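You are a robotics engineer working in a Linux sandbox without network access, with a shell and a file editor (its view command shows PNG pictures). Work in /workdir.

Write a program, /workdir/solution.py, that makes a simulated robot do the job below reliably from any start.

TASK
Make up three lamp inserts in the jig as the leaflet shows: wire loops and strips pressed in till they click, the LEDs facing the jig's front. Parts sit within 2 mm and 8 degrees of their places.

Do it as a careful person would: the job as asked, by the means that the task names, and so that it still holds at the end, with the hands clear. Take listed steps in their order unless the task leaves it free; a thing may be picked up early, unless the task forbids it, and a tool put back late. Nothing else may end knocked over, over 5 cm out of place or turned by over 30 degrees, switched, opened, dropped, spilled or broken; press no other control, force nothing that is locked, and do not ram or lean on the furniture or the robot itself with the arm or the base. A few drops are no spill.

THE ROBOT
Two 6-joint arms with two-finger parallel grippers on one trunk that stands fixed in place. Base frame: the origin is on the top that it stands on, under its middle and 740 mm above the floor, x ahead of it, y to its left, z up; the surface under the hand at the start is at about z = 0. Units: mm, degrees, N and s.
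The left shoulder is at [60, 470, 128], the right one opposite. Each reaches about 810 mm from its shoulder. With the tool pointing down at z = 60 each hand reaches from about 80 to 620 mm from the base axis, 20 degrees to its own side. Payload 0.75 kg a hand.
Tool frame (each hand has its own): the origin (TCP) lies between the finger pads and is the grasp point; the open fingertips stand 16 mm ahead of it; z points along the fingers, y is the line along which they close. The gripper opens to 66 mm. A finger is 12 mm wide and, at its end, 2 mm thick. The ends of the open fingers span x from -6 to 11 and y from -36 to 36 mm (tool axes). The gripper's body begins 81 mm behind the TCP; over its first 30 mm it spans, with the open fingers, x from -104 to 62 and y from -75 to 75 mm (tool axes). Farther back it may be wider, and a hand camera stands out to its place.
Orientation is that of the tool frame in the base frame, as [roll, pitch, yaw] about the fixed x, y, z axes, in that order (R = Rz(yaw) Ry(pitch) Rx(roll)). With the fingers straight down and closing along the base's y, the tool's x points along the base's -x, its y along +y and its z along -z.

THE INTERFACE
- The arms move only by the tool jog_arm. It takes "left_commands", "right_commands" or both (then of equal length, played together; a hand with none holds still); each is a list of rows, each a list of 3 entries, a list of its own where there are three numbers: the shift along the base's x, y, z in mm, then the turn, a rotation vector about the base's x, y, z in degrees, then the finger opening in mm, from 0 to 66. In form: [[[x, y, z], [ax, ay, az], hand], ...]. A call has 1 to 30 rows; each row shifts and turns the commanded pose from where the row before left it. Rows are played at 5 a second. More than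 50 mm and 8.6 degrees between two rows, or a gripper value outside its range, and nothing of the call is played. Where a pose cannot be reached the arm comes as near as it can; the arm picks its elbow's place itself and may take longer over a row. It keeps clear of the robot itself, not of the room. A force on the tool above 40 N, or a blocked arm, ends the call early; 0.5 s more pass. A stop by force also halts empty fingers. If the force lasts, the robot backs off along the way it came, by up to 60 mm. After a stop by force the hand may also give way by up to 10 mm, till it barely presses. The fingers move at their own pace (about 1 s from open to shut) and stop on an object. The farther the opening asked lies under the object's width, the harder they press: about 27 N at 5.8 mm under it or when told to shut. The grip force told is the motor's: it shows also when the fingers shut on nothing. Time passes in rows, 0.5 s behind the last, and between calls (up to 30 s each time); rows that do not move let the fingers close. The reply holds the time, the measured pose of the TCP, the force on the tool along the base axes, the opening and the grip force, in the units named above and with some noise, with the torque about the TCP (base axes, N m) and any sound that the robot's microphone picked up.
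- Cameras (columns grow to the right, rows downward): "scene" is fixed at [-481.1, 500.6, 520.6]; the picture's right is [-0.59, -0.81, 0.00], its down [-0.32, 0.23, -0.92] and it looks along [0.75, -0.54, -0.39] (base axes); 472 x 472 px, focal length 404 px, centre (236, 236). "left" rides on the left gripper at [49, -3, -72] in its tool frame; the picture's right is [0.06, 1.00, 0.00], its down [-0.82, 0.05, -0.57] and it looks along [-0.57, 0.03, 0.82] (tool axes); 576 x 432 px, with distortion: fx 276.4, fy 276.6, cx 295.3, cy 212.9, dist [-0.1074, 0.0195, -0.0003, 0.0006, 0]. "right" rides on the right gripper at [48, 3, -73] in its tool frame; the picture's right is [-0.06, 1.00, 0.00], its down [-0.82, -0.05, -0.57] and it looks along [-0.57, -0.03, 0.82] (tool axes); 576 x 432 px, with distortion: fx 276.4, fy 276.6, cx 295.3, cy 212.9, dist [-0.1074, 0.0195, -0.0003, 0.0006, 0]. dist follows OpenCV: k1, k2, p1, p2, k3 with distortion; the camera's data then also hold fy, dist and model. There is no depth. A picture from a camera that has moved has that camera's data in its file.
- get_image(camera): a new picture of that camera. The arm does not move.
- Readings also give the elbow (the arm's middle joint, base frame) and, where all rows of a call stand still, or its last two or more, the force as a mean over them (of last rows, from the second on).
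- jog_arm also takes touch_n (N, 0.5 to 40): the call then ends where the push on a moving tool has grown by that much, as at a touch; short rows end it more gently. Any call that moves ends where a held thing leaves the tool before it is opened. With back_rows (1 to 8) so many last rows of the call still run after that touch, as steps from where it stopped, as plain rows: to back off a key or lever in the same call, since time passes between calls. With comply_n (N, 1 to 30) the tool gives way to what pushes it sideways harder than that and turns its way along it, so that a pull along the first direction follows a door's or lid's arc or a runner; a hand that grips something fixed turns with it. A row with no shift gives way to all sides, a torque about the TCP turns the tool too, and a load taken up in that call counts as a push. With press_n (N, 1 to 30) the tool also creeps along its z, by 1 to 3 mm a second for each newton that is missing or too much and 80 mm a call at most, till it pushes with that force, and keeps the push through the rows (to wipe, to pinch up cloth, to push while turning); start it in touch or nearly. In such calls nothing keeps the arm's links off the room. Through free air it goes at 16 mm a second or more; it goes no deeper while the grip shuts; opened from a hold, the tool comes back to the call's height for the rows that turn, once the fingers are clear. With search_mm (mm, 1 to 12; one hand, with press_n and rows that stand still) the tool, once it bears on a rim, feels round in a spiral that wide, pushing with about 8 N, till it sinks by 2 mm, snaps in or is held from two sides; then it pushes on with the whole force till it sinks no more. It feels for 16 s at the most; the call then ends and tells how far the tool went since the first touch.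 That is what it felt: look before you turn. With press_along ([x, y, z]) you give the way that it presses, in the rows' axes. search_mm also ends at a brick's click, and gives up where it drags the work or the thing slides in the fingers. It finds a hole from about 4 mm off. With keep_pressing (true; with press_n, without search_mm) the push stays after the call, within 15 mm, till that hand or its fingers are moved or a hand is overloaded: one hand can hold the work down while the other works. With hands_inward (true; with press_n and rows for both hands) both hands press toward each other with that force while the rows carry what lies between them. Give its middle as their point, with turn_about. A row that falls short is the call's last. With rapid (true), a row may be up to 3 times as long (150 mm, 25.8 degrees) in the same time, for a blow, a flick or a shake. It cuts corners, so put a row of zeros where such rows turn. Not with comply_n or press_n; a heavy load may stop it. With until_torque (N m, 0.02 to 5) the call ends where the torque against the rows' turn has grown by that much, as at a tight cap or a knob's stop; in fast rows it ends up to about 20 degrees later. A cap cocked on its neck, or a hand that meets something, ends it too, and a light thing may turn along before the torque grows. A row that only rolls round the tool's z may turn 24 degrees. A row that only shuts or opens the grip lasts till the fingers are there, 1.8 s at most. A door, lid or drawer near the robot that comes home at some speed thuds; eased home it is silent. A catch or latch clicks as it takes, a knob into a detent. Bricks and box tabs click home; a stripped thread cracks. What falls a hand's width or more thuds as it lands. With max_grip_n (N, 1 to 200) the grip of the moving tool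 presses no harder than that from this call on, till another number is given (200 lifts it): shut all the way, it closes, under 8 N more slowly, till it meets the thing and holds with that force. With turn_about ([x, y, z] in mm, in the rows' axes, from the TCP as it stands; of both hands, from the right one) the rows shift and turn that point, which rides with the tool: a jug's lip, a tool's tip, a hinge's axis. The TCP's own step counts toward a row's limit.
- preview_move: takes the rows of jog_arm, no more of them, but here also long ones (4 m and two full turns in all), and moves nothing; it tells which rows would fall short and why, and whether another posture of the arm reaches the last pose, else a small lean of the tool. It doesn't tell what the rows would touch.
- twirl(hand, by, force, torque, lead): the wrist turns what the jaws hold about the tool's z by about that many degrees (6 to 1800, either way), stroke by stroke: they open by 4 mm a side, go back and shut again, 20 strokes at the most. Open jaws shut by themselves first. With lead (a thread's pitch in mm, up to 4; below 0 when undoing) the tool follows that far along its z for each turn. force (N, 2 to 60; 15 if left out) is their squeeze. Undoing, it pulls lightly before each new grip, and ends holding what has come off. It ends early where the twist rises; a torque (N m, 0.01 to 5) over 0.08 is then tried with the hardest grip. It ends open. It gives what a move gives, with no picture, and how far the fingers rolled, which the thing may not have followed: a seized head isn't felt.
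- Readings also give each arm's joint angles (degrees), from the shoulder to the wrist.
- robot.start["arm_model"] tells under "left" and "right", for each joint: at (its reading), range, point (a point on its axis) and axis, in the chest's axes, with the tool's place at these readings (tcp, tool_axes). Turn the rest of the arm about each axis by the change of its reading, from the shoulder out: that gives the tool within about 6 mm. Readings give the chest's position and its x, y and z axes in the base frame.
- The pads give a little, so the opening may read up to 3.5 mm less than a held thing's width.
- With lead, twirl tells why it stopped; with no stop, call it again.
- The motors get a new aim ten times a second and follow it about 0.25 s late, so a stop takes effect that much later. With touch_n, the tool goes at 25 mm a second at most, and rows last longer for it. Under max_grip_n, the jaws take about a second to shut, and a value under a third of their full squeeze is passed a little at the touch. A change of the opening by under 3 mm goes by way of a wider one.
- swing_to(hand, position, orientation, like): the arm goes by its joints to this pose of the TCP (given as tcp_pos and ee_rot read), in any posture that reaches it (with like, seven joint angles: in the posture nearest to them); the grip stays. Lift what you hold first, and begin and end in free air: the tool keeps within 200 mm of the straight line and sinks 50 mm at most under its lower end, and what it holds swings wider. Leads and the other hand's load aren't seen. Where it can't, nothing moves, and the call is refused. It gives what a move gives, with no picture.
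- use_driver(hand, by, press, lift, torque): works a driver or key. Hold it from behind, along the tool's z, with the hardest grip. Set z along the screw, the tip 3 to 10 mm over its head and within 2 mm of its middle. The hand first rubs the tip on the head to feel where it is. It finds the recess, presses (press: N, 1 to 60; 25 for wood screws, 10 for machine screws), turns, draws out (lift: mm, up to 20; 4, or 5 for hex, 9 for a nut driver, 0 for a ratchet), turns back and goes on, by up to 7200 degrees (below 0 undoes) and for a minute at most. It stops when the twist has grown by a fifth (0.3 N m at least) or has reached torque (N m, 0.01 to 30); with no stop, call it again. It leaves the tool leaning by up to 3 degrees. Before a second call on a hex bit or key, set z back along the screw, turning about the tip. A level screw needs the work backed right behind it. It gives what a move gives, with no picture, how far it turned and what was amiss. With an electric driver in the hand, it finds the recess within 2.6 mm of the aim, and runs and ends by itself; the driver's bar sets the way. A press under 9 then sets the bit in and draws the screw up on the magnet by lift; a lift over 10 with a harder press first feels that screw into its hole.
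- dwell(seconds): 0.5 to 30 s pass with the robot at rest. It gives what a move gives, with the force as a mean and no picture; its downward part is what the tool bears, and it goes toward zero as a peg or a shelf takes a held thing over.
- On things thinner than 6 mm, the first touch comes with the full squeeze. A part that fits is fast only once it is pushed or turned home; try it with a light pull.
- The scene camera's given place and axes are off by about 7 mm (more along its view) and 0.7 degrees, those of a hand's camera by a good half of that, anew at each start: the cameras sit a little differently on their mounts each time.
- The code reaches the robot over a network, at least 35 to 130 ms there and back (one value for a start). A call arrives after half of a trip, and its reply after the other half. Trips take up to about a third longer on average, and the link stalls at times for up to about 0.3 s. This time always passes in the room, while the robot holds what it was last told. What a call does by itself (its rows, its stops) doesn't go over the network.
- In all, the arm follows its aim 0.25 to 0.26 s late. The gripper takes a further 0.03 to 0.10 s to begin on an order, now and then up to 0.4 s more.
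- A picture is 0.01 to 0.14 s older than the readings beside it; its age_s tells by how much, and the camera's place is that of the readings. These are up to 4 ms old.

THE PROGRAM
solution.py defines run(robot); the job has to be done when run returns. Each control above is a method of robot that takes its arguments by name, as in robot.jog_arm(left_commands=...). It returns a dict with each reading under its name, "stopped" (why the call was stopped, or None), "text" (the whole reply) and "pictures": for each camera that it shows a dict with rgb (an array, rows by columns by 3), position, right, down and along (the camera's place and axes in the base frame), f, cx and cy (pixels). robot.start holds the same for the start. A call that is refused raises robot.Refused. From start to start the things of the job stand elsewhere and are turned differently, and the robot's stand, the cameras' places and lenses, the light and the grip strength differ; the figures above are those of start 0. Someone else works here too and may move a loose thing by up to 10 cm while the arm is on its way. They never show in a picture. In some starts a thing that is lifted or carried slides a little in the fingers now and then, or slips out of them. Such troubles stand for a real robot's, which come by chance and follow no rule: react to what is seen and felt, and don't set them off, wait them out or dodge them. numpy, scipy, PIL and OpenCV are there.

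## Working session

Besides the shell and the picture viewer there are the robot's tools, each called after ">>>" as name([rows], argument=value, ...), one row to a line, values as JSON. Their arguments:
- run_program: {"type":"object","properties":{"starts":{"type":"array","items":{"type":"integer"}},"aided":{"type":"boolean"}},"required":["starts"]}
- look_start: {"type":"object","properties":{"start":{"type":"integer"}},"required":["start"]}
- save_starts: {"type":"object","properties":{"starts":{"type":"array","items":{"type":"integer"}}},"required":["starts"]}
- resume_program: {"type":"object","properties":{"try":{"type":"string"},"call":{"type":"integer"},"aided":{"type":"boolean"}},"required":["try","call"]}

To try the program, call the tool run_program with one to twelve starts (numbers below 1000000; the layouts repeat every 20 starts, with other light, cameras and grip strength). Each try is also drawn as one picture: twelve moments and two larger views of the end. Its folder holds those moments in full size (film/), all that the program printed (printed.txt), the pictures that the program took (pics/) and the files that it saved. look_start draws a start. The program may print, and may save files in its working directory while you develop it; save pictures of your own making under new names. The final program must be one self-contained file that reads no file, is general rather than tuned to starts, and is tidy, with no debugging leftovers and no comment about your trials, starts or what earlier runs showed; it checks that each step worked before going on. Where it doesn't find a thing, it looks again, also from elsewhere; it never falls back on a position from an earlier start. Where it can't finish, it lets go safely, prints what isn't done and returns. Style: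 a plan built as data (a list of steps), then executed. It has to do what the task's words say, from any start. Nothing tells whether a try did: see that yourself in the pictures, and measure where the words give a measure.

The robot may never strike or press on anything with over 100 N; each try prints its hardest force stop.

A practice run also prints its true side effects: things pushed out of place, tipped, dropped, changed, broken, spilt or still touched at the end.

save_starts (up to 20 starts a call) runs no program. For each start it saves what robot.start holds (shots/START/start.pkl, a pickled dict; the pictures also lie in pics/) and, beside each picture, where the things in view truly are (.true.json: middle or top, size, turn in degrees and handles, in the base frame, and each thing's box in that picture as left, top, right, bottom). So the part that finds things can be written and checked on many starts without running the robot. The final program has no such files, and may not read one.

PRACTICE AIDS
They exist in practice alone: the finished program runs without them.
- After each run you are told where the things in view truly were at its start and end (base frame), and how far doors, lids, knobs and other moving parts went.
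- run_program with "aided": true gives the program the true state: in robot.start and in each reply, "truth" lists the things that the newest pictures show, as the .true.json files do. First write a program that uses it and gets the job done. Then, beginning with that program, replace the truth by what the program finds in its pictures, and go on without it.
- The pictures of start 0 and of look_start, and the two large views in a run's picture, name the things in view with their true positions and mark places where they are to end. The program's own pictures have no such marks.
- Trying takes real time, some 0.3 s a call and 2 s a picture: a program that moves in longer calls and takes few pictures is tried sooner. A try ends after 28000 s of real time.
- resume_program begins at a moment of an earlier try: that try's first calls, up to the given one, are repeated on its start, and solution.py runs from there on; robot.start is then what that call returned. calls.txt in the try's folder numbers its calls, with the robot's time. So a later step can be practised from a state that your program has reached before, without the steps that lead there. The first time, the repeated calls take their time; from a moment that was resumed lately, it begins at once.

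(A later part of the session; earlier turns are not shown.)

```bash
cd /workdir; cat src/h_things.py src/i_bench.py
```

```text
# ---------------------------------------------------------------- the things of the job, and how to find them

CELL = 4.0
GRID = np.stack(np.meshgrid(np.arange(-160, 860, CELL), np.arange(-640, 880, CELL), [0.0], indexing="ij"), -1)[:, :, 0]
STANDING = (25, 25, 0.2, 0.1, 0.1, 6)


class Kind:
    """A shape, the boxes to keep clear of, and pairs of points at which a feature is high and low.

    The size that it has in a picture tells its distance to within the share `ranging`.
    A match counts if it explains the share `least` of the edges.
    """

    def __init__(self, name, shape, boxes, feature=None, probes=(), height=0.0, ranging=0.002, least=0.3):
        self.name, self.shape, self.boxes = name, shape, np.reshape(boxes, (-1, 4, 4))
        self.feature, self.probes, self.height, self.ranging, self.least = feature, np.array(probes, float), height, ranging, least


def rim_probes(high, low, z, count):
    return np.stack([circle(high, z, count)[1:], circle(low, z, count)[1:]], 1)


def around_seats(seats, probes):
    return np.concatenate([apply(seat, probes) for seat in seats])


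def leaflet_probes():
    def on_face(up, y):
        return 0.454 * up, y, 0.891 * up

    foot = [(on_face(9, y), (-8, y, 0)) for y in np.linspace(-195, 195, 9)]
    sides = [(on_face(up, 203 * sign), on_face(up, 218 * sign)) for up in (9, 45, 90, 160, 230, 288) for sign in (1, -1)]
    return foot + sides + [(on_face(288, y), on_face(306, y)) for y in np.linspace(-195, 195, 5)]


RING = Kind("ring", ring_shape(), [])
JIG = Kind("jig", plate_shape(), [box(-52, 44, -140, 140, -12, 7)], "blue",
           around_seats(RINGS, np.concatenate([rim_probes(24.5, 14, 5, 6), rim_probes(24.5, 35, 5, 7)])), BOARD_TOP)
LOOP_RACK = Kind("loop rack", rack_shape((52, 74.7), (3.42, 10.63), (1.1, 8.4), 5.28, LOOP_HOLDERS),
                 [box(-52, 52, -75, 75, -12, 6)], "blue",
                 around_seats(LOOP_HOLDERS, [((0, y / 8, 5), (x, y, 5)) for x, y in ((22, 0), (-22, 0), (0, 26), (0, -26))]), BOARD_TOP)
STRIP_RACK = Kind("strip rack", rack_shape((24, 85), (4.75, 9.85), (1.6, 6.45), 29.7, STRIP_HOLDERS),
                  [box(-24, 24, -85, 85, -12, 0), box(-5, 5, -68, 68, 0, 30)], "blue",
                  around_seats(STRIP_HOLDERS, [((0, 0, 14), (x, y, 14)) for x, y in ((24, 0), (-24, 0), (0, 29), (0, -29))]),
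                  BOARD_TOP, 0.03)
LEAFLET = Kind("leaflet", leaflet_shape(),
               [*placed(pose(rotation=turn(Y * -63)), box(-5, 302, -218, 218, -70, 6)), box(50, 200, -218, 218, 0, 60)],
               "pale", leaflet_probes())
CAP = Kind("cap", cap_shape(), [box(-21, 25, -19, 19, 0, 4), box(-15, 15, -13, 13, 0, 13), box(-4, 4, -8, 8, 0, 21.5)], "pale",
           np.concatenate([rim_probes(17, 30, 4, 12), rim_probes(8, 34, 4, 5)]))
LOOP = Kind("loop", loop_shape(), [box(-2, 2, -8, 8, 0, 25)])
STRIP = Kind("strip", strip_shape(), [box(-3, 3, -6, 6, 0, 90), box(-7, 7, -11, 11, 90, 292)], ranging=0.02, least=0.2)


class Thing(Frame):
    """`slot` is a part's place in its rack, `home` tells that it is fitted and checked, `misses` lists grasps that failed.

    `sureness` is the evidence that a cap's tab is on the side where it is taken to be.
    """
    home, was_home, misses, sureness = False, False, (), 0.02

    def __init__(self, kind, belief, local, sigmas, parent=None):
        super().__init__(belief, local, sigmas, parent)
        self.kind, self.slot = kind, local

    def stands_in(self, *kinds):
        return isinstance(self.parent, Thing) and self.parent.kind in kinds


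def layer(photo, feature, height, farthest=750.0):
    """A feature of a photo as it shows on the grid at one height; NaN where it doesn't."""
    points = apply(inv(photo.at), GRID + Z * height)
    pixels = photo.pixels(points).astype(np.float32)
    pixels[(points[..., 2] < 30) | (np.linalg.norm(points, axis=-1) > farthest)] = -9
    return cv2.remap(photo.features[feature], pixels, None, cv2.INTER_NEAREST, borderValue=np.nan)


def votes(photo, kind, yaws):
    """For each yaw and each place on the grid, the mean contrast between a kind's probes."""
    layers = {z: layer(photo, kind.feature, z + kind.height) for z in np.unique(kind.probes[..., 2])}
    margin = int(np.linalg.norm(kind.probes[..., :2], axis=-1).max() / CELL) + 2
    layers = {z: np.pad(values, margin, constant_values=np.nan) for z, values in layers.items()}
    result = np.zeros((len(yaws), *GRID.shape[:2]), np.float32)
    for total, yaw in zip(result, yaws):
        corners = np.rint(apply(flat(0, 0, 0, yaw), kind.probes)[..., :2] / CELL).astype(int) + margin
        for pair, heights in zip(corners, kind.probes[..., 2]):
            high, low = (layers[z][x:x + GRID.shape[0], y:y + GRID.shape[1]] for (x, y), z in zip(pair, heights))
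            total += cv2.patchNaNs(high - low, 0)
    return result / len(kind.probes)


def peaks(scores, yaws, height, count):
    """The best scores and their poses, no two close together."""
    best, found = scores.max(0), []
    for _ in range(count):
        x, y = np.unravel_index(best.argmax(), best.shape)
        found.append((float(best[x, y]), flat(*GRID[x, y, :2], height, yaws[scores[:, x, y].argmax()])))
        best[max(x - 7, 0):x + 8, max(y - 7, 0):y + 9] = 0
    return found


def covered(boxes, margin):
    """The places on the grid that lie under any of these boxes, if it comes near the table."""
    result = np.zeros(GRID.shape[:2], bool)
    for each in boxes:
        result |= (np.abs((GRID + 5 * Z - each[:3, 3]) @ each[:3, :3]) < each[3, :3] + margin).all(-1)
    return result


def extent(photo, shape, at):
    """How large a shape shows in a photo, in pixels, and the share of it that can be used."""
    points = apply(at, shape.corners[::3])
    pixels = np.rint(photo.pixels(points)).astype(int)
    inside = (points[:, 2] > 20) & (pixels >= 0).all(1) & (pixels < photo.size).all(1)
    if not inside.any():
        return 0.0, 0.0
    span = np.ptp(np.clip(pixels[points[:, 2] > 20], 0, photo.size), axis=0)
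    return float(np.sqrt(span.prod())), photo.usable[pixels[inside, 1], pixels[inside, 0]].sum() / len(points)


def variants(photo, shape, guess, doubt, step):
    """Poses, `step` pixels apart, along the way in which a doubt changes a shape's look the most, shifts aside."""
    corners, axes = shape.corners[::3], np.linalg.cholesky(doubt + 1e-6 * np.eye(6))
    flows = np.array([photo.pixels(apply(guess @ nudge(0.1 * axis), corners)) for axis in axes.T])
    flows = (flows - photo.pixels(apply(guess, corners))) * 10 / np.sqrt(len(corners))
    ways, sizes, _ = np.linalg.svd((flows - flows.mean(1, keepdims=True)).reshape(6, -1), full_matrices=False)
    count = min(int(3.5 * sizes[0] / step), 6)
    return [guess @ nudge(axes @ ways[:, 0] * n * step / sizes[0]) for n in range(-count, count + 1)]


def locate(photo, shape, guess, doubt, around=(), showing=0.2):
    """Matches a shape, if that share of it shows in a photo, first sliding and turning it about if the guess is too vague."""
    size, share = extent(photo, shape, guess)
    if share < showing:
        return Match(guess)
    fine, starts = max(1.0, size / 120), [guess]
    reach = 3 * np.sqrt(np.trace(doubt[:3, :3]) / 2) * photo.f / max(guess[2, 3], 50)
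    turned = variants(photo, shape, guess, doubt, 2 * fine)
    if reach > 2.5 * fine or len(turned) > 1:
        slid = [slide(photo, shape, each, min(reach + 2, 70), fine * (1.6 if size > 60 else 1), around) for each in turned]
        starts.append(max(slid, key=lambda each: each[1])[0])
    shrinks = (2 * fine, fine) if size > 50 else (fine,)
    return max((match(photo, shape, guess, 6 * doubt + spread(*[0.4] * 6), shrinks, around, start) for start in starts),
               key=lambda found: found.score + found.gain)


def noise_of(found, kind):
    """The covariance of a match, with what the model's flaws add."""
    far, axes = norm(found.at[:3, 3]), found.at[:3, :3]
    sight = axes.T @ found.at[:3, 3] / far
    flaws = spread(*[0.08 + 0.0007 * far] * 3, *[0.15 + 25 / np.sqrt(found.area + 1)] * 3)
    flaws[:3, :3] += np.outer(sight, sight) * (far * (kind.ranging + 0.25 / np.sqrt(found.area + 1))) ** 2
    return np.linalg.inv(found.information + np.eye(6) * 1e-4) + flaws


# ---------------------------------------------------------------- the bench as a whole

DOWN, HALF_TURN = np.diag([-1.0, 1.0, -1.0]), flat(0, 0, 0, 180)
ALOFT, TABLE = 350.0, box(-2000, 2000, -2000, 2000, -100, 0)
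# side, bearing and distance from the shoulder, lean of the tool, and its roll
LOOKOUTS = [("left", -45, 380, 30, 150), ("left", -10, 260, 0, 45), ("left", -50, 320, 0, -45), ("left", -10, 260, 0, -15),
            ("right", 60, 330, 10, 0), ("right", 40, 260, 0, 0), ("right", 30, 380, 30, -150),
            ("left", -60, 340, 10, 0), ("left", 0, 260, 30, -150), ("left", -75, 300, 0, -90),
            ("right", 70, 380, 15, -150), ("left", -20, 400, 25, 90), ("left", -40, 260, 0, 120)]
# each fixture, what stands in it, where, and how loosely
FIXTURES = [(JIG, RING, RINGS, (0.2, 0.2, 0.1, 0.1, 0.1, 0.3)), (LOOP_RACK, LOOP, LOOP_HOLDERS, (0.5, 0.7, 0.1, 2, 4, 2)),
            (STRIP_RACK, STRIP, STRIP_HOLDERS, (0.7, 0.4, 0.1, 1.6, 1, 2))]
NEXT_WORKPLACE = [box(-90, 400, -700, -190, 0, 110), box(110, 400, -700, -230, 0, 280)]
# how much the errors of the joints' readings change as an arm moves, and when it has gone astray
WANDER, ASTRAY = np.array([(0.5, 0.5, 0.7, 1.3, 1.3, 1.3), (0.2, 0.2, 0.25, 0.4, 0.4, 0.4)])
# how far a part may be from where it is taken to be: just pinched and sliding (the tool's axes), and in its seat
PINCHED, SLID, SEATED = np.array([(0.6, 0.15, 0.6, 0.6, 1.5, 0.6), (1.0, 0.05, 1.0, 0.2, 2.0, 0.2), (0.4, 0.4, 0.5, 1, 1, 2)])
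RESTS = {"left": (-10, 260, 0, 0), "right": (15, 260, 0, 0)}


def aloft(side, bearing, distance, lean, roll):
    facing = turn(Z * bearing)
    return pose(SHOULDER[side] * [1, 1, 0] + facing @ (distance, 0, ALOFT), facing @ turn(Y * -lean) @ DOWN @ turn(Z * roll))


class Bench:
    """The two arms and all that is known of the things around them.

    The things' boxes are generous; `daring` is how much of that may be given up where there is no other way.
    """

    def __init__(self, robot):
        self.belief, self.sounds, adrift = Belief(), [], set(SHOULDER)
        self.arms = {side: Arm(robot, self.belief, self.sounds, adrift, side) for side in SHOULDER}
        self.things, self.photos, self.lost, self.surveyed, self.daring = [], [], [], False, 0
        self.walls = [box(-900, 900, 595, 900, 0, 900)]
        self.unknown = [box(240, 900, -900, 900, 30, 305), box(-900, 900, -900, 900, 30, 100)]

    def all(self, kind):
        return [thing for thing in self.things if thing.kind is kind]

    def add(self, kind, local, sigmas, parent=None):
        self.things.append(Thing(kind, self.belief, local, sigmas, parent))
        return self.things[-1]

    def loose(self, kind):
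        """The parts of a kind that lie on the table or stand in their rack."""
        return [part for part in self.all(kind) if part.parent is None or part.stands_in(LOOP_RACK, STRIP_RACK)]

    def inside(self, holder):
        return [thing for thing in self.things if holder and thing.parent is holder]

    def forget(self, part):
        self.lost.append((part.kind, part.at[:3, 3] * [1, 1, 0]))
        self.things = [thing for thing in self.things if part not in (thing, thing.parent)]

    def held(self, arm):
        return next(iter(self.inside(arm.pinch)), None)

    def loaded(self):
        return [arm for arm in self.arms.values() if self.held(arm)]

    # ---- moving

    def other(self, arm):
        return next(each for each in self.arms.values() if each is not arm)

    def obstacles(self, without=()):
        """The boxes of all that stands still."""
        boxes = [placed(thing.at, thing.kind.boxes) for thing in self.things if thing not in without]
        for each in boxes:
            each[:, 3, :2] -= self.daring
        return np.concatenate([ROBOT_BOXES, self.walls + self.unknown, *boxes])

    def room(self, arm, others=None):
        """What an arm has to keep clear of, with the other arm where it is or in each of some postures."""
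        other, held = self.other(arm), self.held(arm)
        frames = links(other.side, np.reshape(other.joints if others is None else others, (-1, 6)))
        boxes = [placed(frames[n], parts).reshape(-1, 4, 4) for n, parts in {**ARM_BOXES, 5: self.hand(other)}.items()]
        return Room(arm.side, np.concatenate([self.obstacles([held, *self.inside(held)]), [TABLE], *boxes]), self.hand(arm))

    def hand(self, arm):
        held = self.held(arm)
        return [*hand_boxes(arm.opening), *(placed(inv(arm.at) @ held.at, held.kind.boxes) if held else ())]

    def make_room(self, arm, *tools):
        """Parks the other arm if it is near any of these poses of an arm."""
        postures = inverse(arm.side, np.array(tools))
        if (self.room(arm).clearance(postures) < np.minimum(self.room(arm, []).clearance(postures), 20)).any():
            self.park(self.other(arm))

    def reach(self, arm, tool):
        """Takes the tool to a pose by a free way. Tells whether there is one."""
        room, goal = self.room(arm), inverse(arm.side, tool)
        path = room.route(arm.joints, goal) if room.clearance(goal)[0] >= 0 else None
        if path is not None:
            arm.follow(path)
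        return path is not None

    def travel(self, arm, tool):
        if not self.reach(arm, tool):
            self.park(self.other(arm))
            if not self.reach(arm, tool):
                raise Cramped(f"the {arm.side} arm has no free way")

    def rise(self, arm):
        """Takes a hand straight up over all that stands on the bench, leaning it outward as far as that takes."""
        here, across = arm.at, turn(Z * arm.joints[0]) @ Y
        tools = [pose((*here[:2, 3], max(here[2, 3], ALOFT)), turn(-across * lean) @ here[:3, :3]) for lean in range(0, 60, 10)]
        arm.follow([arm.joints, max(inverse(arm.side, np.array(tools)), key=lambda goal: min(in_range(goal), 12))], 0.7)

    def look_out(self, side, *lookout):
        self.travel(self.arms[side], aloft(side, *lookout))
        return self.arms[side].photo()

    def park(self, arm):
        rest = aloft(arm.side, *RESTS[arm.side])
        if np.abs(inverse(arm.side, rest) - arm.joints).max() > 8:
            self.reach(arm, rest)

    def vantage(self, arm, place, height, bearing, distances, others=None):
        """A pose from which a free hand's camera sees a place, or None.

        It looks from about `height` degrees over the place and `bearing` degrees to either side of its x axis.
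        """
        heading, lean, roll, aside, distance = np.array(list(itertools.product(
            range(0, 360, 15), range(0, 81, 10), (0, 180), (12, 25, 38), distances)), float).T
        tools = about(2, heading) @ about(1, -lean) @ pose(rotation=DOWN) @ about(2, roll)
        sights = (tools @ about(1, -aside))[:, :3, 2]
        tools[:, :3, 3] = place[:3, 3] - sights * distance[:, None] - tools[:, :3, :3] @ arm.camera.local[:3, 3]
        joints, seen = inverse(arm.side, tools), -sights @ place[:3, :3]
        over = np.degrees(np.arcsin(np.clip(seen[:, 2], -1, 1))) - height
        beside = np.degrees(np.abs(np.arctan2(seen[:, 1], seen[:, 0]))) - bearing
        cost = distance / 40 + np.square(over / 12) + np.square(beside / 20) + np.linalg.norm(joints - arm.joints, axis=1) / 150
        likely = np.flatnonzero((in_range(joints) > 5) & (np.abs(over - 3) < 20) & (np.abs(beside) < 51))
        gap = self.room(arm, others).clearance(joints[likely])
        if not (gap > 18).any():
            return None
        best = likely[np.argmin(np.where(gap > 18, cost[likely] - gap / 8, np.inf))]
        DEBUG(1, "vantage", distance[best], over[best] + height, beside[best] + bearing, lean[best], roll[best], aside[best], gap[likely == best], joints[best])
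        return tools[best]

    def outlooks(self, place):
        """Photos of the table round a place, from ever new sides."""
        for arm in self.arms.values():
            arm.opening = arm.opening if self.held(arm) else WIDE
        arms = sorted(self.arms.values(), key=lambda arm: norm(place - SHOULDER[arm.side]))
        self.park(arms[1])
        toward = SHOULDER[arms[0].side] - place
        sides = np.degrees(np.arctan2(toward[1], toward[0])) + np.array([0, 100, -100, 180])
        plans = [(arm, flat(*place, yaw)) for arm in arms for yaw in sides] + [(self.arms[each[0]], each) for each in LOOKOUTS]
        for arm, aim in plans:
            tool = aloft(*aim) if isinstance(aim, tuple) else self.vantage(arm, aim, 65, 0, (280, 340, 400))
            if tool is not None and self.reach(arm, tool):
                self.look(arm, *self.all(JIG))
                yield self.photo

    # ---- seeing

    def scenery(self, photo, shape, at, without=()):
        """The other things that show near a shape, with their poses in the camera's frame."""
        def bounds(points):
            pixels = photo.pixels(points)
            return pixels.min(0), pixels.max(0)

        (low, high), camera, bodies = bounds(apply(at, shape.corners)), inv(photo.at), []
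        for thing in self.things:
            if thing not in without and thing.kind is not LEAFLET:
                there = camera @ thing.at
                points = apply(there, thing.kind.shape.corners)
                first, last = bounds(points)
                if points[:, 2].max() > 20 and (first < high + 8).all() and (last > low - 8).all():
                    bodies.append((thing.kind.shape, there))
        return bodies

    def match_thing(self, photo, thing, stricter=0.0):
        """Matches a thing, with all that is fixed to it, where it is expected. The better the match, the more it may surprise."""
        fixed = [part for part in self.inside(thing) if part.kind is RING or part.kind is LOOP and part.home]
        shape = Shape(thing.kind.shape.height).join(thing.kind.shape, np.eye(4))
        for part in fixed:
            shape.join(part.kind.shape, part.nominal)
        other = self.other(photo.arm)
        loads = [part for part in map(self.held, self.loaded()) if part is not thing]
        photo.hide([(finger_shape(other.width), other.at), *((part.kind.shape, part.at) for part in loads)])
        guess, doubt = self.belief.expect(photo, thing)
        around = self.scenery(photo, shape, guess, [thing, *fixed, *loads])
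        found = locate(photo, shape, guess, doubt, around, 0.2 if np.trace(doubt[:3, :3]) > 4 else 0.08)
        gate = np.interp(found.score - thing.kind.least, (0, 0.35), (10, 45))
        good = found.score > thing.kind.least + stricter and found.gain > 0.15 and self.belief.learn(photo, thing, found.at, noise_of(found, thing.kind), gate)
        DEBUG(3, "measure", photo, thing, guess, doubt, found, good)
        from_above = inv(found.at)[2, 3] > 0.6 * norm(found.at[:3, 3])
        if good and thing.kind is CAP and from_above and thing.sureness < 0.1 and not thing.stands_in(RING):
            self.check_front(thing, found.score - locate(photo, shape, found.at @ HALF_TURN, spread(*[0.3] * 5, 2), around).score)
        return good

    @staticmethod
    def check_front(cap, evidence):
        """A cap looks much the same from behind, so each look from above adds to the evidence for its tab's side."""
        cap.sureness += evidence
        DEBUG(1, "front", evidence, cap.sureness)
        if cap.sureness < -0.03:
            cap.put(cap.local @ HALF_TURN, SEATED, cap.parent)
            cap.sureness = 0.0
            raise Trouble("the cap's tab is on its other side")

    def measure(self, photo, thing):
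        """Learns where a thing is from a photo, searching farther if it isn't where expected. Tells whether it was seen."""
        if self.match_thing(photo, thing):
            return True
        doubt = self.belief.doubt.copy()
        self.belief.loosen(photo.arm.depends[:6], ASTRAY)
        if thing.parent in [arm.pinch for arm in self.arms.values()]:
            self.belief.loosen(thing.parent.index, SLID * 3)
        elif thing.kind in (CAP, LOOP, STRIP):
            self.belief.loosen(thing.index, SEATED * 3)
        if self.match_thing(photo, thing, 0.2):
            return True
        self.belief.doubt = doubt
        return False

    def look(self, arm, *things):
        """Takes a photo and measures these things in it. Tells for each whether it was there."""
        self.photo = arm.photo()
        for each in self.arms.values():
            gone, each.last_look = np.abs(each.read - each.last_look), each.read
            self.belief.loosen(each.depends[:6], 0.02 + 0.015 * np.sqrt(gone) + 0.003 * norm(gone) * WANDER)
        return [self.measure(self.photo, thing) for thing in things]

    def distrust(self, times):
        """Doubts what has been learnt about the arms and their loads, so that a wrong belief doesn't last."""
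        for arm in self.arms.values():
            self.belief.loosen(arm.depends[:6], ASTRAY * times)
            self.belief.loosen(arm.pinch.index, SLID * times)

    def calibrate_mount(self, arm, photos):
        found = fit_fingers(photos, photos[0].width, inv(arm.camera.local))
        if found is None or not self.belief.learn(arm.camera, arm, found, spread(0.3, 0.1, 0.35, 0.15, 0.25, 0.15)):
            raise Trouble(f"the {arm.side} camera doesn't show its fingers")
        for photo in photos:
            photo.hide()

    def find_fixture(self, kind, parts, seats, sigmas):
        """Looks for a fixture in the photos, and adds it with the parts that stand in it."""
        yaws, whole = np.arange(-40, 41, 4), Shape().join(kind.shape, np.eye(4))
        for seat in seats if parts is RING else ():
            whole.join(parts.shape, seat)

        def seek(photo, guess, doubt):
            return locate(photo, whole, guess, doubt, [(parts.shape, guess @ seat) for seat in seats if parts is not RING])

        hints = [(score, at, photo) for photo in self.photos for score, at in peaks(votes(photo, kind, yaws), yaws, kind.height, 2)]
        tried = [(score, seek(photo, inv(photo.at) @ at, spread(4, 4, 8, 1.2, 1.2, 2)), at, photo)
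                 for score, at, photo in sorted(hints, key=lambda hint: -hint[0])[:4]]
        score, found, at, photo = max(tried, key=lambda each: each[0] * each[1].score)
        DEBUG(1, kind.name, [(round(t[0], 2), round(t[1].score, 2), t[2][:2, 3]) for t in tried])
        if score < 0.2 or found.score < 0.25:
            return
        fixture = self.add(kind, at, STANDING)
        for seat in seats:
            self.add(parts, seat, sigmas, fixture)
        self.belief.learn(photo, fixture, found.at, noise_of(found, kind))
        for other in self.photos:
            if other is not photo and extent(other, whole, inv(other.at) @ fixture.at)[1] > 0.55:
                found = seek(other, *self.belief.expect(other, fixture))
                if found.score > 0.3:
                    self.belief.learn(other, fixture, found.at, noise_of(found, kind))

    def find_leaflet(self):
        yaws = np.arange(-36, 37, 2)
        score, at = peaks(sum(votes(photo, LEAFLET, yaws) for photo in self.photos), yaws, 0, 1)[0]
        DEBUG(1, "leaflet", score)
        if score > 0.6:
            self.add(LEAFLET, at, STANDING)

    def find_walls(self):
        """Takes all that lies beyond the table's far and left edges for walls."""
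        wood = np.array([layer(photo, "wood", 0) for photo in self.photos])
        seen, wooden = (~np.isnan(wood)).sum(0), np.nansum(wood, 0)
        xs, ys = GRID[:, 0, 0], GRID[0, :, 1]

        def edge(places, seen, wooden):
            return places[(wooden > 0.45 * seen) & (wooden > 12)].max(initial=595)

        left = edge(ys, seen[xs > 150][:100].sum(0), wooden[xs > 150][:100].sum(0))
        far = edge(xs, seen[:, (ys > 330) & (ys < left)].sum(1), wooden[:, (ys > 330) & (ys < left)].sum(1))
        self.walls = [box(-900, 1200, left + 4, 1200, 0, 900), box(far + 4, 1200, -1200, 1200, 0, 900)]

    def recognise_cap(self, photo, near, without=()):
        """Matches a cap that stands near a place, whichever way it is turned."""
        camera, reach = inv(photo.at), 9 * photo.f / norm(near - photo.at[:3, 3])
        around = self.scenery(photo, CAP.shape, camera @ pose(near), without)
        shrink = max(1.0, extent(photo, CAP.shape, camera @ pose(near))[0] / 40)
        slid = [slide(photo, CAP.shape, camera @ flat(*near, yaw), reach, shrink, around) for yaw in range(0, 360, 15)]
        first, second = sorted(slid, key=lambda each: -each[1])[:2]
        guesses = first[0], first[0] @ HALF_TURN, second[0]
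        return max((locate(photo, CAP.shape, guess, spread(0.5, 0.5, 0.5, 0.5, 0.5, 4), around) for guess in guesses),
                   key=lambda found: found.score)

    def find_caps(self, photos):
        """Adds the caps on the table that show in these photos and aren't known yet."""
        taken = covered(self.obstacles(), 8)
        hints = [(score, at[:3, 3], photo) for photo in photos for score, at in peaks(votes(photo, CAP, [0]) * ~taken, [0], 0, 4)]
        hints.sort(key=lambda hint: norm(hint[1] - hint[2].at[:3, 3]) / max(hint[0], 0.01))
        for score, near, photo in hints:
            if score > 0.35 and len(self.all(CAP)) < 3 and all(norm(cap.at[:3, 3] - near) > 35 for cap in self.all(CAP)):
                found = self.recognise_cap(photo, near)
                DEBUG(1, "cap", round(score, 2), round(found.score, 2), (photo.at @ found.at)[:3, 3], yaw_of(photo.at @ found.at))
                if found.score > 0.68:
                    self.belief.learn(photo, self.add(CAP, flat(*near, yaw_of(photo.at @ found.at)), STANDING), found.at, noise_of(found, CAP))

    def survey(self):
        """Looks over the bench from one lookout after another, until all that the job needs is found."""
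        for arm in self.arms.values():
            arm.steady()
            self.rise(arm)
        for lookout in LOOKOUTS[:7]:
            self.photos.append(self.look_out(*lookout))
        for arm in self.arms.values():
            self.calibrate_mount(arm, [photo for photo in self.photos if photo.arm is arm])
        fresh = self.photos
        for lookout in [*LOOKOUTS[7:], None]:
            for fixture in FIXTURES:
                if not self.all(fixture[0]):
                    self.find_fixture(*fixture)
            if not self.all(LEAFLET):
                self.find_leaflet()
            self.find_walls()
            self.find_caps(fresh)
            if lookout is None or len(self.all(CAP)) == 3 and all(self.all(kind) for kind in (JIG, LOOP_RACK, STRIP_RACK, LEAFLET)):
                break
            fresh = [self.look_out(*lookout)]
            self.photos = self.photos + fresh
        missing = [kind.name for kind in (JIG, LOOP_RACK, STRIP_RACK, LEAFLET) if not self.all(kind)]
        if missing:
            raise Trouble("not found: " + ", ".join(missing))
        self.unknown, self.surveyed = list(placed(self.all(LOOP_RACK)[0].at, NEXT_WORKPLACE)), True
```

```bash
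cd /workdir; cat src/j_grasps.py src/k_work.py
```

```text
# ---------------------------------------------------------------- choosing a hand and a grasp

STANDOFF = 35.0


class Grasp:
    """A pose of the tool in a part's frame, with the middle of the fingers' ends at `tip`.

    The tool leans about the line along which it closes; a positive lean puts its camera beneath.
    With a skew it comes at the part that much askew, and the fingers may turn the part as they shut.
    """

    def __init__(self, yaw, lean, tip, width, cost, skew=0):
        self.tool = pose(tip, turn(Z * yaw) @ turn(Y * -lean) @ DOWN) @ pose(-TIP)
        self.coming = flat(0, 0, 0, skew) @ self.tool
        self.width, self.opening, self.skew, self.cost = width, width + 14 + 2 * (skew != 0), skew, cost + (skew / 5) ** 2

    def holds(self, width):
        return max(self.width - 3.5, 0.14 * self.width) < width < self.width + 1.5 + 0.25 * abs(self.skew)


class Handling:
    """How a part is held and put in.

    It meets its holder's funnel `mouth` mm above its seat and is through it at `throat`. It takes up to `push` N.
    """

    def __init__(self, grasps, lift, mouth, throat, push, clicks):
        self.grasps, self.lift, self.mouth, self.throat, self.push, self.clicks = grasps, lift, mouth, throat, push, clicks


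def dip(lean):
    return 5 * abs(np.sin(np.radians(lean)))


SKEWS = (0, 12, -12, 20, -20)
# across the cap's tower, along it, and along its block: yaws, the lowest height of the fingers, width, cost and skews
CAP_HOLDS = [((90, 270), 14.2, 6.36, 0.2, SKEWS), ((0, 180), 14.2, 15.18, 2.0, SKEWS), ((0, 180), 6.0, 25.5, 0.0, (0,))]
HANDLING = {
    CAP: Handling([Grasp(yaw, lean, Z * (low + dip(lean)), width, ((lean - 5) / 25) ** 2 + cost, skew)
                   for yaws, low, width, cost, skews in CAP_HOLDS for yaw in yaws for skew in skews
                   for lean in (*range(-50, 51, 10), 55, 60, 68)], 30, 6.5, 4.0, 6, False),
    LOOP: Handling([Grasp(yaw, lean, Z * 17.4, 1.9, ((lean - 15) / 20) ** 2)
                    for yaw in (90, 270) for lean in range(-30, 51, 5)], 30, 5.9, 4.1, 12, True),
    STRIP: Handling([Grasp(yaw, lean, turn(Z * yaw) @ (2.5, 0, height), 1.8, ((lean - 60) / 15) ** 2 + ((height - 50) / 20) ** 2)
                     for yaw in (90, 270) for lean in range(60, 77, 4) for height in range(48, 80, 5)], 40, 8.5, 6.5, 12, True)}
STOWING = {LOOP: (LOOP_RACK, Handling([], 30, 5.3, 4.3, 6, False)), STRIP: (STRIP_RACK, Handling([], 40, 29.7, 27.0, 6, False))}


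def backed(tool, distance):
    return tool @ pose(-Z * distance)


def effort(bench, arm, kind, at, part=None):
    """How awkward each of a kind's grasps is for an arm, to take a part or to leave one at a pose; infinite where it won't do."""
    handling = HANDLING[kind]
    tools = at @ np.array([grasp.coming if part else grasp.tool for grasp in handling.grasps])
    joints = inverse(arm.side, np.array([tools, pose(Z * handling.lift) @ tools, backed(tools, STANDOFF)]))
    margin = np.where(np.ptp(joints, axis=0).max(1) < 50, in_range(joints).min(0), -1)
    for inset in bench.inside(part):
        margin[[inset.kind is STRIP or grasp.width < 20 for grasp in handling.grasps]] = -1
    near = [thing for thing in bench.things if thing.kind is not LEAFLET and norm((thing.at - at)[:2, 3]) < 30]
    obstacles = np.concatenate([bench.obstacles([part, *near, *map(bench.held, bench.arms.values())]), [TABLE]])
    openings, gap = np.array([grasp.opening for grasp in handling.grasps]), np.full(len(tools), -1.0)
    for opening in np.unique(openings[margin > 0]):
        these = (margin > 0) & (openings == opening)
        gap[these] = Room(arm.side, obstacles, hand_boxes(opening)).clearance(joints[:, these]).reshape(3, -1).min(0)
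    cost = (np.square(np.maximum(0, 14 - margin) / 7) + np.square(np.maximum(0, 16 - gap) / 5)
            + np.square(np.maximum(0, 62 - joints[0, :, 2]) / 12))
    return np.where(gap > 2, cost, np.inf)


class Way:
    """An arm and a grasp that take a part to a pose."""

    def __init__(self, cost, arm, part, grasp, goal):
        self.cost, self.arm, self.part, self.grasp, self.goal = cost, arm, part, grasp, goal


def likeness(grasps, others):
    """For each grasp, how many of the others come from much the same direction."""
    turns = np.array([grasp.coming[:3, :3] for grasp in grasps])
    return sum(np.exp(10 * ((turns * other.coming[:3, :3]).sum((1, 2)) - 3)) for other in others)


def choose(bench, parts, goals, extras=None):
    """The least awkward way to take one of these parts to one of these poses, each of which may have an extra cost."""
    kind, ways = parts[0].kind, []
    grasps, extras = HANDLING[kind].grasps, np.zeros(len(goals)) if extras is None else extras
    for arm in bench.arms.values():
        leaving = [effort(bench, arm, kind, goal) + extra for goal, extra in zip(goals, extras)]
        for part in parts:
            taking = effort(bench, arm, kind, part.at, part) + [grasp.cost for grasp in grasps] + 4 * likeness(grasps, part.misses)
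            ways += [Way((taking + cost).min(), arm, part, grasps[(taking + cost).argmin()], goal) for cost, goal in zip(leaving, goals)]
    return min(ways, key=lambda way: way.cost)


def free_spots(bench):
    """Places on the table near the jig with room for a cap and a hand."""
    jig, taken = bench.all(JIG)[0].at[:3, 3], covered(bench.obstacles(), 55)
    places = GRID[::12, ::12][~taken[::12, ::12]]
    return sorted(places, key=lambda place: norm(place - jig - (-110, 150, 0)))[:8]


def choose_stopover(bench, caps, goal):
    """The least awkward way to take a cap to a free spot, from which a new grasp takes it on to a pose."""
    spots = [flat(*place, yaw) for place in free_spots(bench) for yaw in range(0, 360, 45)]
    costs = np.array([grasp.cost for grasp in HANDLING[CAP].grasps])
    leaving = {arm: effort(bench, arm, CAP, goal) + costs for arm in bench.arms.values()}
    onward = [min((effort(bench, arm, CAP, spot) + cost).min() for arm, cost in leaving.items()) for spot in spots]
    return choose(bench, caps, spots, onward)


# ---------------------------------------------------------------- taking a part and putting it in

GRASPING, HOVERING = np.array([(0.8, 0.8, 1.0, 1.5, 1.5, 1.2), (0.6, 0.6, 1.4, 1.5, 1.5, 1.2)])
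SEARCH = [(0, 0), (0, 0), (0, 0), (0, 0.9), (0.9, 0), (0, -0.9), (-0.9, 0)]


def glance(bench, arm, part, grasp, cues):
    """Looks at a strip's face, since the grasp shows only its edge."""
    tools = [part.at @ flat(0, 0, 0, yaw) @ backed(grasp.coming, STANDOFF + 10) for yaw in (40, -40, 28, -28)]
    tools.sort(key=lambda tool: tool[:3, 2] @ part.at[:3, 0] > 0)
    gaps = bench.room(arm).clearance(inverse(arm.side, np.array(tools)))
    if gaps.max() > 8 and bench.reach(arm, tools[np.argmax(gaps > 8)]):
        bench.look(arm, *cues)


def sight(bench, arm, part, cues):
    """Measures a part that is about to be taken. One that has left the table's spot is given up for lost."""
    if not bench.look(arm, *cues)[-1]:
        if part.parent is None:
            bench.forget(part)
        raise Trouble(f"the {part.kind.name} isn't seen where it was")


def grip(bench, way):
    """Shuts a hand on a part."""
    arm, part, grasp = way.arm, way.part, way.grasp
    if np.isinf(way.cost):
        raise Cramped(f"no hand can take the {part.kind.name} there")
    arm.opening, arm.grasp = grasp.opening, grasp
    part.misses += (grasp,)
    cues = [part] if part.parent is None else [part.parent, part]
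    bench.make_room(arm, backed(part.at @ grasp.coming, STANDOFF), part.at @ grasp.coming)
    if part.kind is STRIP:
        glance(bench, arm, part, grasp, cues)
    bench.travel(arm, backed(part.at @ grasp.coming, STANDOFF))
    for distance in (16, 0):
        sight(bench, arm, part, cues)
        arm.settle(backed(part.at @ grasp.coming, distance), TIP, GRASPING * (2.5 if distance else 1), 6)
    before = inv(arm.at) @ part.at
    arm.set_opening(0)
    DEBUG(1, "shut", arm.width, arm.squeeze, twist_of(before @ grasp.coming))
    if not grasp.holds(arm.width):
        bench.belief.loosen(part.index, SEATED * 2)
        arm.set_opening(grasp.opening)
        raise Trouble(f"the fingers didn't get hold of the {part.kind.name}")
    part.misses = part.misses[:-1]
    off = twist_of(pose(-TIP) @ before @ grasp.coming @ pose(TIP)) * (1, 0, 1, 0, 1, 0)
    arm.pinch.put(pose(TIP), PINCHED, arm)
    askew = np.r_[np.zeros(5), grasp.skew / 2]
    part.put(nudge(off) @ pose(-TIP) @ inv(grasp.tool) @ nudge(-askew), 0.7 * askew, arm.pinch)


def pick_up(bench, way):
    grip(bench, way)
    way.arm.glide(pose(Z * HANDLING[way.part.kind].lift) @ way.arm.at, 0.2)


class Insertion:
    """Brings the part that an arm holds into a seat of a holder."""

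    def __init__(self, bench, arm, holder, seat, handling=None):
        self.bench, self.arm, self.part, self.holder, self.seat = bench, arm, bench.held(arm), holder, seat
        self.handling, self.watcher, self.earlier = handling or HANDLING[self.part.kind], None, len(bench.sounds)

    @property
    def point(self):
        return (inv(self.arm.at) @ self.part.at)[:3, 3]

    @property
    def clicked(self):
        """A click that follows a pop may be another part's, so it counts only with this part at its seat."""
        sounds = self.bench.sounds[self.earlier:]
        return sum(sounds) > 0 or sounds[-1:] == [1] and abs(self.left()[2]) < 3.5

    def seated(self, height=0.0, aside=(0, 0)):
        """The tool's pose with the part that far from its seat."""
        return self.holder.at @ self.seat @ pose((*aside, height)) @ inv(self.part.at) @ self.arm.at

    def over(self, height, aside=(0, 0)):
        """The tool's pose, that high over the mouth, from which the shoulder alone lowers the part into it."""
        entered = inverse(self.arm.side, self.seated(self.handling.mouth - 1, aside))
        return forward(self.arm.side, entered + self.arm.shoulder_turn(entered, self.point, height + 1))

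    def outlook(self):
        """The tool's pose for a first look at the holder: off to the side, where the hand and its load don't hide it."""
        tool, target = self.over(18), self.holder.at[:3, 3] + 8 * Z
        camera, sight = (tool @ self.arm.camera.local)[:3, 3], tool[:3, :3] @ turn(Y * -4) @ Z
        shift = target - camera - sight * (target[2] - camera[2]) / sight[2]
        tools = np.array([pose(shift * min(1, most / norm(shift))) @ tool for most in (0, 25, 40, 60)])
        roomy = self.bench.room(self.arm, []).clearance(inverse(self.arm.side, tools)) > 10
        return tools[np.flatnonzero(roomy).max(initial=0)]

    def left(self):
        return self.arm.error(self.seated(), self.point)

    def look(self, slid, *landmarks):
        """Measures the part and its holder. Tells whether both were seen, and the part's place over the seat is well known."""
        bench = self.bench
        if not self.arm.grasp.holds(self.arm.width):
            raise Trouble(f"the {self.part.kind.name} has left the fingers")
        bench.belief.loosen(self.arm.pinch.index, SLID * slid)
        part_seen, *_, holder_seen = bench.look(self.arm, self.part, *landmarks, self.holder)
        if self.watcher:
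            holder_seen |= bench.look(self.watcher, *landmarks, self.holder)[-1]
            part_seen |= (bench.match_thing if part_seen else bench.measure)(bench.photo, self.part)
        doubt = np.sqrt(np.diag(bench.belief.expect(self.holder, self.part)[1]))
        DEBUG(1, "doubt", part_seen, holder_seen, doubt, "pinch", bench.belief.mean[self.arm.pinch.index])
        return part_seen and holder_seen and doubt[:2].max() < 1.3

    def post_watcher(self, bearing):
        """Brings the other hand's camera to where it sees the part and its seat."""
        other, place = self.bench.other(self.arm), self.holder.at @ self.seat @ pose(Z * (self.handling.mouth + 8))
        other.opening = WIDE
        postures = [self.arm.joints, *inverse(self.arm.side, np.array([self.outlook(), self.over(14), self.seated()]))]
        tool = self.bench.vantage(other, place, 30, bearing, (130, 160, 195, 235, 280), postures)
        if tool is not None and self.bench.reach(other, tool):
            self.watcher = other

    def approach(self, bearing):
        """Brings the part over its holder, watched by the other hand from that bearing, if any."""
        bench = self.bench
        if bearing is not None:
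            self.post_watcher(bearing)
        if not self.watcher:
            bench.make_room(self.arm, self.outlook(), self.seated())
        bench.travel(self.arm, self.outlook())
        bench.belief.loosen(self.holder.index, SEATED * 0.5 * self.handling.clicks)
        if not self.look(1, *bench.all(JIG)):
            bench.distrust(2)
            self.look(1, *bench.all(JIG))
        self.arm.glide(self.over(12), 0.3)

    def hover(self, aside):
        """Brings the part just over the mouth, until a look calls for little change. Tells whether it is sure to be there."""
        self.arm.settle(self.over(3.5, aside), self.point, HOVERING * 2, 4)
        for _ in range(3):
            sure = self.look(0.4)
            off = self.arm.error(self.over(3, aside), self.point)
            self.arm.settle(self.over(3, aside), self.point, HOVERING)
            if norm(off[:2]) < 2.2 and norm(off[3:]) < 4:
                return sure
        return False

    def lower(self):
        """Lowers the part to where it is in the funnel or through it."""
        arm, handling = self.arm, self.handling
        for _ in range(4):
            steps = arm.shoulder_turn(arm.joints, self.point, self.left()[2] + handling.throat - 2)
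            arm.advance(steps, False)
            if -self.left()[2] < handling.mouth + 1.2:
                return
            DEBUG(1, "lower", self.left())
            arm.note_droop(np.sign(steps), 0.4)

    def ease(self):
        self.arm.push(np.zeros(6), -Z * 2, self.point)
        DEBUG(1, "eased", self.left(), self.clicked, self.arm.reply[self.arm.side + "_ft_force"])

    def press(self, extra=0):
        """Pushes the part down, the harder the longer it sticks, till it sits firmly; then eases off. Tells whether it is home."""
        arm, handling, force, before, clicked = self.arm, self.handling, 0, np.inf, False
        for _ in range(24):
            left = self.left()
            height = -left[2]
            DEBUG(1, "press", force, left, self.clicked, arm.reply[arm.side + "_ft_force"])
            stuck, before = before - height < 0.6, height
            if force and stuck and (clicked if handling.clicks else height < 1.5):
                self.ease()
                if self.clicked or not handling.clicks:
                    return True
            clicked = self.clicked
            force = max(force, 3) if clicked else force + 3 * stuck
            limit = 6 if height > handling.throat - 0.5 else handling.push + extra
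            if force > limit or height < -4 or norm(left[:2]) > 4 or norm(left[3:]) > 8:
                break
            sinking = 1 if stuck or clicked else np.clip(height + 0.5, 1, 3)
            aside = left[:2] * max(0, 1 - 0.8 / (norm(left[:2]) + 1e-9))
            arm.push(arm.steps_for(np.r_[0.7 * aside, -sinking, 0.7 * left[3:]], self.point, HOVERING), -Z * force, self.point)
        self.ease()
        return self.clicked

    def drive(self):
        """Presses again and again while the part is seen to be in its holder, which would come along if it were lifted.

        Tells whether it is in the holder.
        """
        for extra in (0, 3, 6):
            if self.press(extra * self.handling.clicks):
                break
            self.bench.belief.loosen(self.arm.depends[:6], ASTRAY / 2)
            self.look(1)
            left = self.left()
            if -left[2] > self.handling.throat - 0.5 or norm(left[:2]) > 2.5 or norm(left[3:]) > 10:
                return False
        return True

    def release(self):
        """Opens the fingers, and shuts them again if the part pops out. Tells whether it has stayed in."""
        was_clicked = self.clicked
        self.arm.set_opening(self.arm.grasp.width + 7)
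        if self.clicked or not was_clicked:
            return True
        self.arm.set_opening(0)
        self.look(3)
        return False

    def finish(self):
        """Presses the part home and lets go of it. Tells whether it has stayed in its holder."""
        for _ in range(3):
            if not self.drive():
                break
            if self.release():
                self.leave()
                return True
        return False

    def leave(self):
        self.part.put(self.seat, SEATED, self.holder)
        self.arm.glide(backed(self.arm.at, STANDOFF), 0.2)

    def run(self):
        """Tries until the part is in its holder, each time a little differently."""
        bearings = {0: None, 2: 55, 5: 10} if self.part.kind is CAP else {0: 25, 3: 45, 5: 10}
        for attempt, aside in enumerate(SEARCH):
            if attempt in bearings and not self.clicked:
                self.approach(bearings[attempt])
            ready = self.clicked or self.hover(aside) or attempt > 2
            if ready and not self.clicked:
                self.lower()
            if ready and self.finish():
                return
            self.lift()
        raise Trouble(f"the {self.part.kind.name} doesn't go in")

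    def lift(self):
        if not self.clicked:
            self.arm.glide(pose(Z * (self.left()[2] + self.handling.mouth + 10)) @ self.arm.at, 0.2)

    def check(self):
        """Looks whether the cap sits right, and counts whether the parts in it are all clicked in.

        If a click is missing after a pop, the other parts are in doubt until they have been pressed again.
        """
        bench, part = self.bench, self.part
        cap, clicked = part if part.kind is CAP else self.holder, self.clicked
        bench.belief.loosen(cap.index, SEATED * self.handling.clicks)
        cap.home = sits_right(bench, cap, filter(None, (self.arm, self.watcher)))
        DEBUG(1, "seated", clicked, cap.home, twist_of(cap.local))
        if self.handling.clicks:
            mates, popped = bench.inside(cap), -1 in bench.sounds[self.earlier:]
            elsewhere = [each for each in bench.all(LOOP) + bench.all(STRIP) if each.home and each not in mates]
            complete = sum(bench.sounds) >= len(mates + elsewhere)
            for each in mates:
                each.home = complete or (clicked or each.was_home if each is part else each.home and not popped)
                each.was_home |= each.home
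        for each in (cap, part):
            if not each.home:
                raise Trouble(f"the {each.kind.name} doesn't sit right")


def sits_right(bench, cap, arms):
    """Looks whether a cap sits in its ring; from elsewhere too, if the cameras of these arms don't show it."""
    seen = any([bench.look(arm, cap.parent, cap)[-1] for arm in arms])
    for arm, bearing in itertools.product(bench.arms.values(), (30, 100)):
        tool = None if seen else bench.vantage(arm, cap.at, 55, bearing, (160, 195, 235))
        if tool is not None and bench.reach(arm, tool):
            seen = bench.look(arm, *bench.all(JIG), cap.parent, cap)[-1]
    off = twist_of(cap.local)
    return seen and norm(off[:3]) < 2.2 and norm(off[3:]) < 6


def set_down(bench, arm, spot):
    """Stands the held part on the table."""
    part = bench.held(arm)
    insertion = Insertion(bench, arm, Frame(bench.belief, spot, np.zeros(6)), np.eye(4), HANDLING[CAP])
    bench.travel(arm, insertion.seated(35))
    bench.look(arm, part)
    arm.settle(insertion.seated(7), insertion.point, HOVERING * 3, 4)
    insertion.press()
    spot = flat(*part.at[:2, 3], 0, yaw_of(part.at))
    insertion.release()
    insertion.leave()
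    part.put(spot, np.array(STANDING) * (0.1, 0.1, 1, 1, 1, 0.5))
    sight(bench, arm, part, [part])


def put_back(bench, arm):
    """Frees a hand: a part from a rack goes back into it, and a cap, or a part that won't, onto a free spot."""
    part = bench.held(arm)
    part.misses += (arm.grasp,)
    if part.kind in STOWING:
        with contextlib.suppress(Trouble):
            rack, handling = STOWING[part.kind]
            return Insertion(bench, arm, bench.all(rack)[0], part.slot, handling).run()
    spots = np.array([flat(*place, yaw) for place in free_spots(bench) for yaw in range(0, 360, 30)])
    postures = inverse(arm.side, pose(Z * 15) @ spots @ inv(part.at) @ arm.at)
    ease = np.minimum(bench.room(arm, []).clearance(postures), in_range(postures))
    set_down(bench, arm, spots[np.argmax(np.minimum(ease, 12))])


def find_again(bench):
    """Looks for the caps that aren't known, first round the place where one was last seen."""
    place = bench.lost[-1][1] if bench.lost else bench.all(JIG)[0].at[:3, 3] * [1, 1, 0]
    for photo in bench.outlooks(place):
        bench.find_caps([photo])
        if len(bench.all(CAP)) == 3:
            return


def recover(bench):
    """After a trouble, takes stock of what the hands hold and draws them back from what they may touch."""
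    bench.distrust(1.5)
    for arm in bench.arms.values():
        with contextlib.suppress(Trouble):
            arm.steady()
        part = bench.held(arm)
        if part and not arm.grasp.holds(arm.width):
            bench.forget(part)
            part = None
        if bench.room(arm).clearance(arm.joints)[0] < 8:
            with contextlib.suppress(Trouble):
                arm.glide(pose(Z * 25) @ arm.at if part else backed(arm.at, STANDOFF), 0.2)


def free_hands(bench, kinds):
    for arm in bench.loaded():
        try:
            if bench.held(arm).kind in kinds:
                put_back(bench, arm)
        except Trouble as trouble:
            print(f"putting back: {trouble}")
            DEBUG(1, "TROUBLE", trouble)
            recover(bench)


# ---------------------------------------------------------------- the plan

class Survey:
    name, tries = "find the jig, the racks and the leaflet", 2

    def ready(self, bench):
        return True

    def done(self, bench):
        return bench.surveyed

    def do(self, bench):
        bench.survey()


class Fit:
    """A part goes into a ring, if it is a cap, or else into a seat of the cap in that ring."""
    tries = 8

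    def __init__(self, name, kind, ring, seat):
        self.name, self.kind, self.ring, self.seat = f"{name} in the {('right', 'middle', 'left')[ring]} ring", kind, ring, seat

    def holder(self, bench):
        ring = bench.all(RING)[self.ring]
        return ring if self.kind is CAP else next((cap for cap in bench.all(CAP) if cap.parent is ring and cap.home), None)

    def occupant(self, bench):
        return next((part for part in bench.inside(self.holder(bench)) if np.allclose(part.nominal, self.seat)), None)

    def ready(self, bench):
        return bench.surveyed and self.holder(bench) is not None

    def done(self, bench):
        return self.ready(bench) and getattr(self.occupant(bench), "home", False)

    def fetch(self, bench):
        """Picks up a part for this step, by a grasp that can also put it in. Gives the arm that holds it."""
        goal, occupant = self.holder(bench).at @ self.seat, self.occupant(bench)
        if self.kind is CAP and len(bench.all(CAP)) < 3:
            find_again(bench)
        parts = [occupant] if occupant else bench.loose(self.kind)
        if not parts:
            raise Trouble(f"no {self.kind.name} is found")
        way = choose(bench, parts, [goal])
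        if self.kind is CAP and way.cost > 12 and (stopover := choose_stopover(bench, parts, goal)).cost + 5 < way.cost:
            DEBUG(1, "stopover", stopover.cost, stopover.arm.side, stopover.part.at[:3, 3], stopover.goal[:3, 3], twist_of(stopover.grasp.coming))
            pick_up(bench, stopover)
            set_down(bench, stopover.arm, stopover.goal)
            way = choose(bench, [stopover.part], [goal])
        DEBUG(1, "chosen", self.kind.name, way.cost, way.arm.side, way.part.at[:3, 3], way.grasp.width, way.grasp.cost)
        pick_up(bench, way)
        return way.arm

    def do(self, bench):
        holder, occupant = self.holder(bench), self.occupant(bench)
        free_hands(bench, [kind for kind in HANDLING if occupant or kind is not self.kind])
        if occupant and HANDLING[self.kind].clicks:
            way = choose(bench, [occupant], [holder.at @ self.seat])
            grip(bench, way)
            insertion = Insertion(bench, way.arm, holder, self.seat)
            if not insertion.finish():
                insertion.lift()
                insertion.run()
        else:
            holding = [arm for arm in bench.loaded() if bench.held(arm).kind is self.kind]
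            insertion = Insertion(bench, holding[0] if holding else self.fetch(bench), holder, self.seat)
            insertion.run()
        insertion.check()


PLAN = ([Survey()]
        + [Fit("cap", CAP, ring, np.eye(4)) for ring in (0, 2, 1)]
        + [Fit(name, LOOP, ring, pose((x, 0, 3.8))) for ring in (2, 1, 0) for name, x in (("back loop", -POST_X), ("front loop", POST_X))]
        + [Fit("strip", STRIP, ring, pose((0, 0, 12.7))) for ring in (0, 1, 2)])


def execute(bench, plan):
    """Always works on the first step that isn't done, so a step that has come undone is done again.

    A cap or strip that is still in the hand after every second trouble is put back, to be taken afresh.
    """
    tries = {step: step.tries for step in plan}
    while step := next((step for step in plan if tries[step] and step.ready(bench) and not step.done(bench)), None):
        DEBUG(1, "==", plan.index(step), step.name, bench)
        tries[step] -= 1
        try:
            step.do(bench)
            bench.daring = 0
        except Trouble as trouble:
            print(f"{step.name}: {trouble}")
            DEBUG(1, "TROUBLE", trouble)
            bench.daring = min(bench.daring + 3 * isinstance(trouble, Cramped), 6)
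            recover(bench)
            if tries[step] % 2 == 0:
                free_hands(bench, (CAP, STRIP))
    free_hands(bench, HANDLING)


def run(robot):
    bench = Bench(robot)
    execute(bench, PLAN)
    for arm in bench.arms.values():
        with contextlib.suppress(Trouble):
            bench.park(arm)
    undone = [step.name for step in PLAN if not step.done(bench)]
    print("Not done: " + "; ".join(undone) if undone else "All three inserts are made up.")
```

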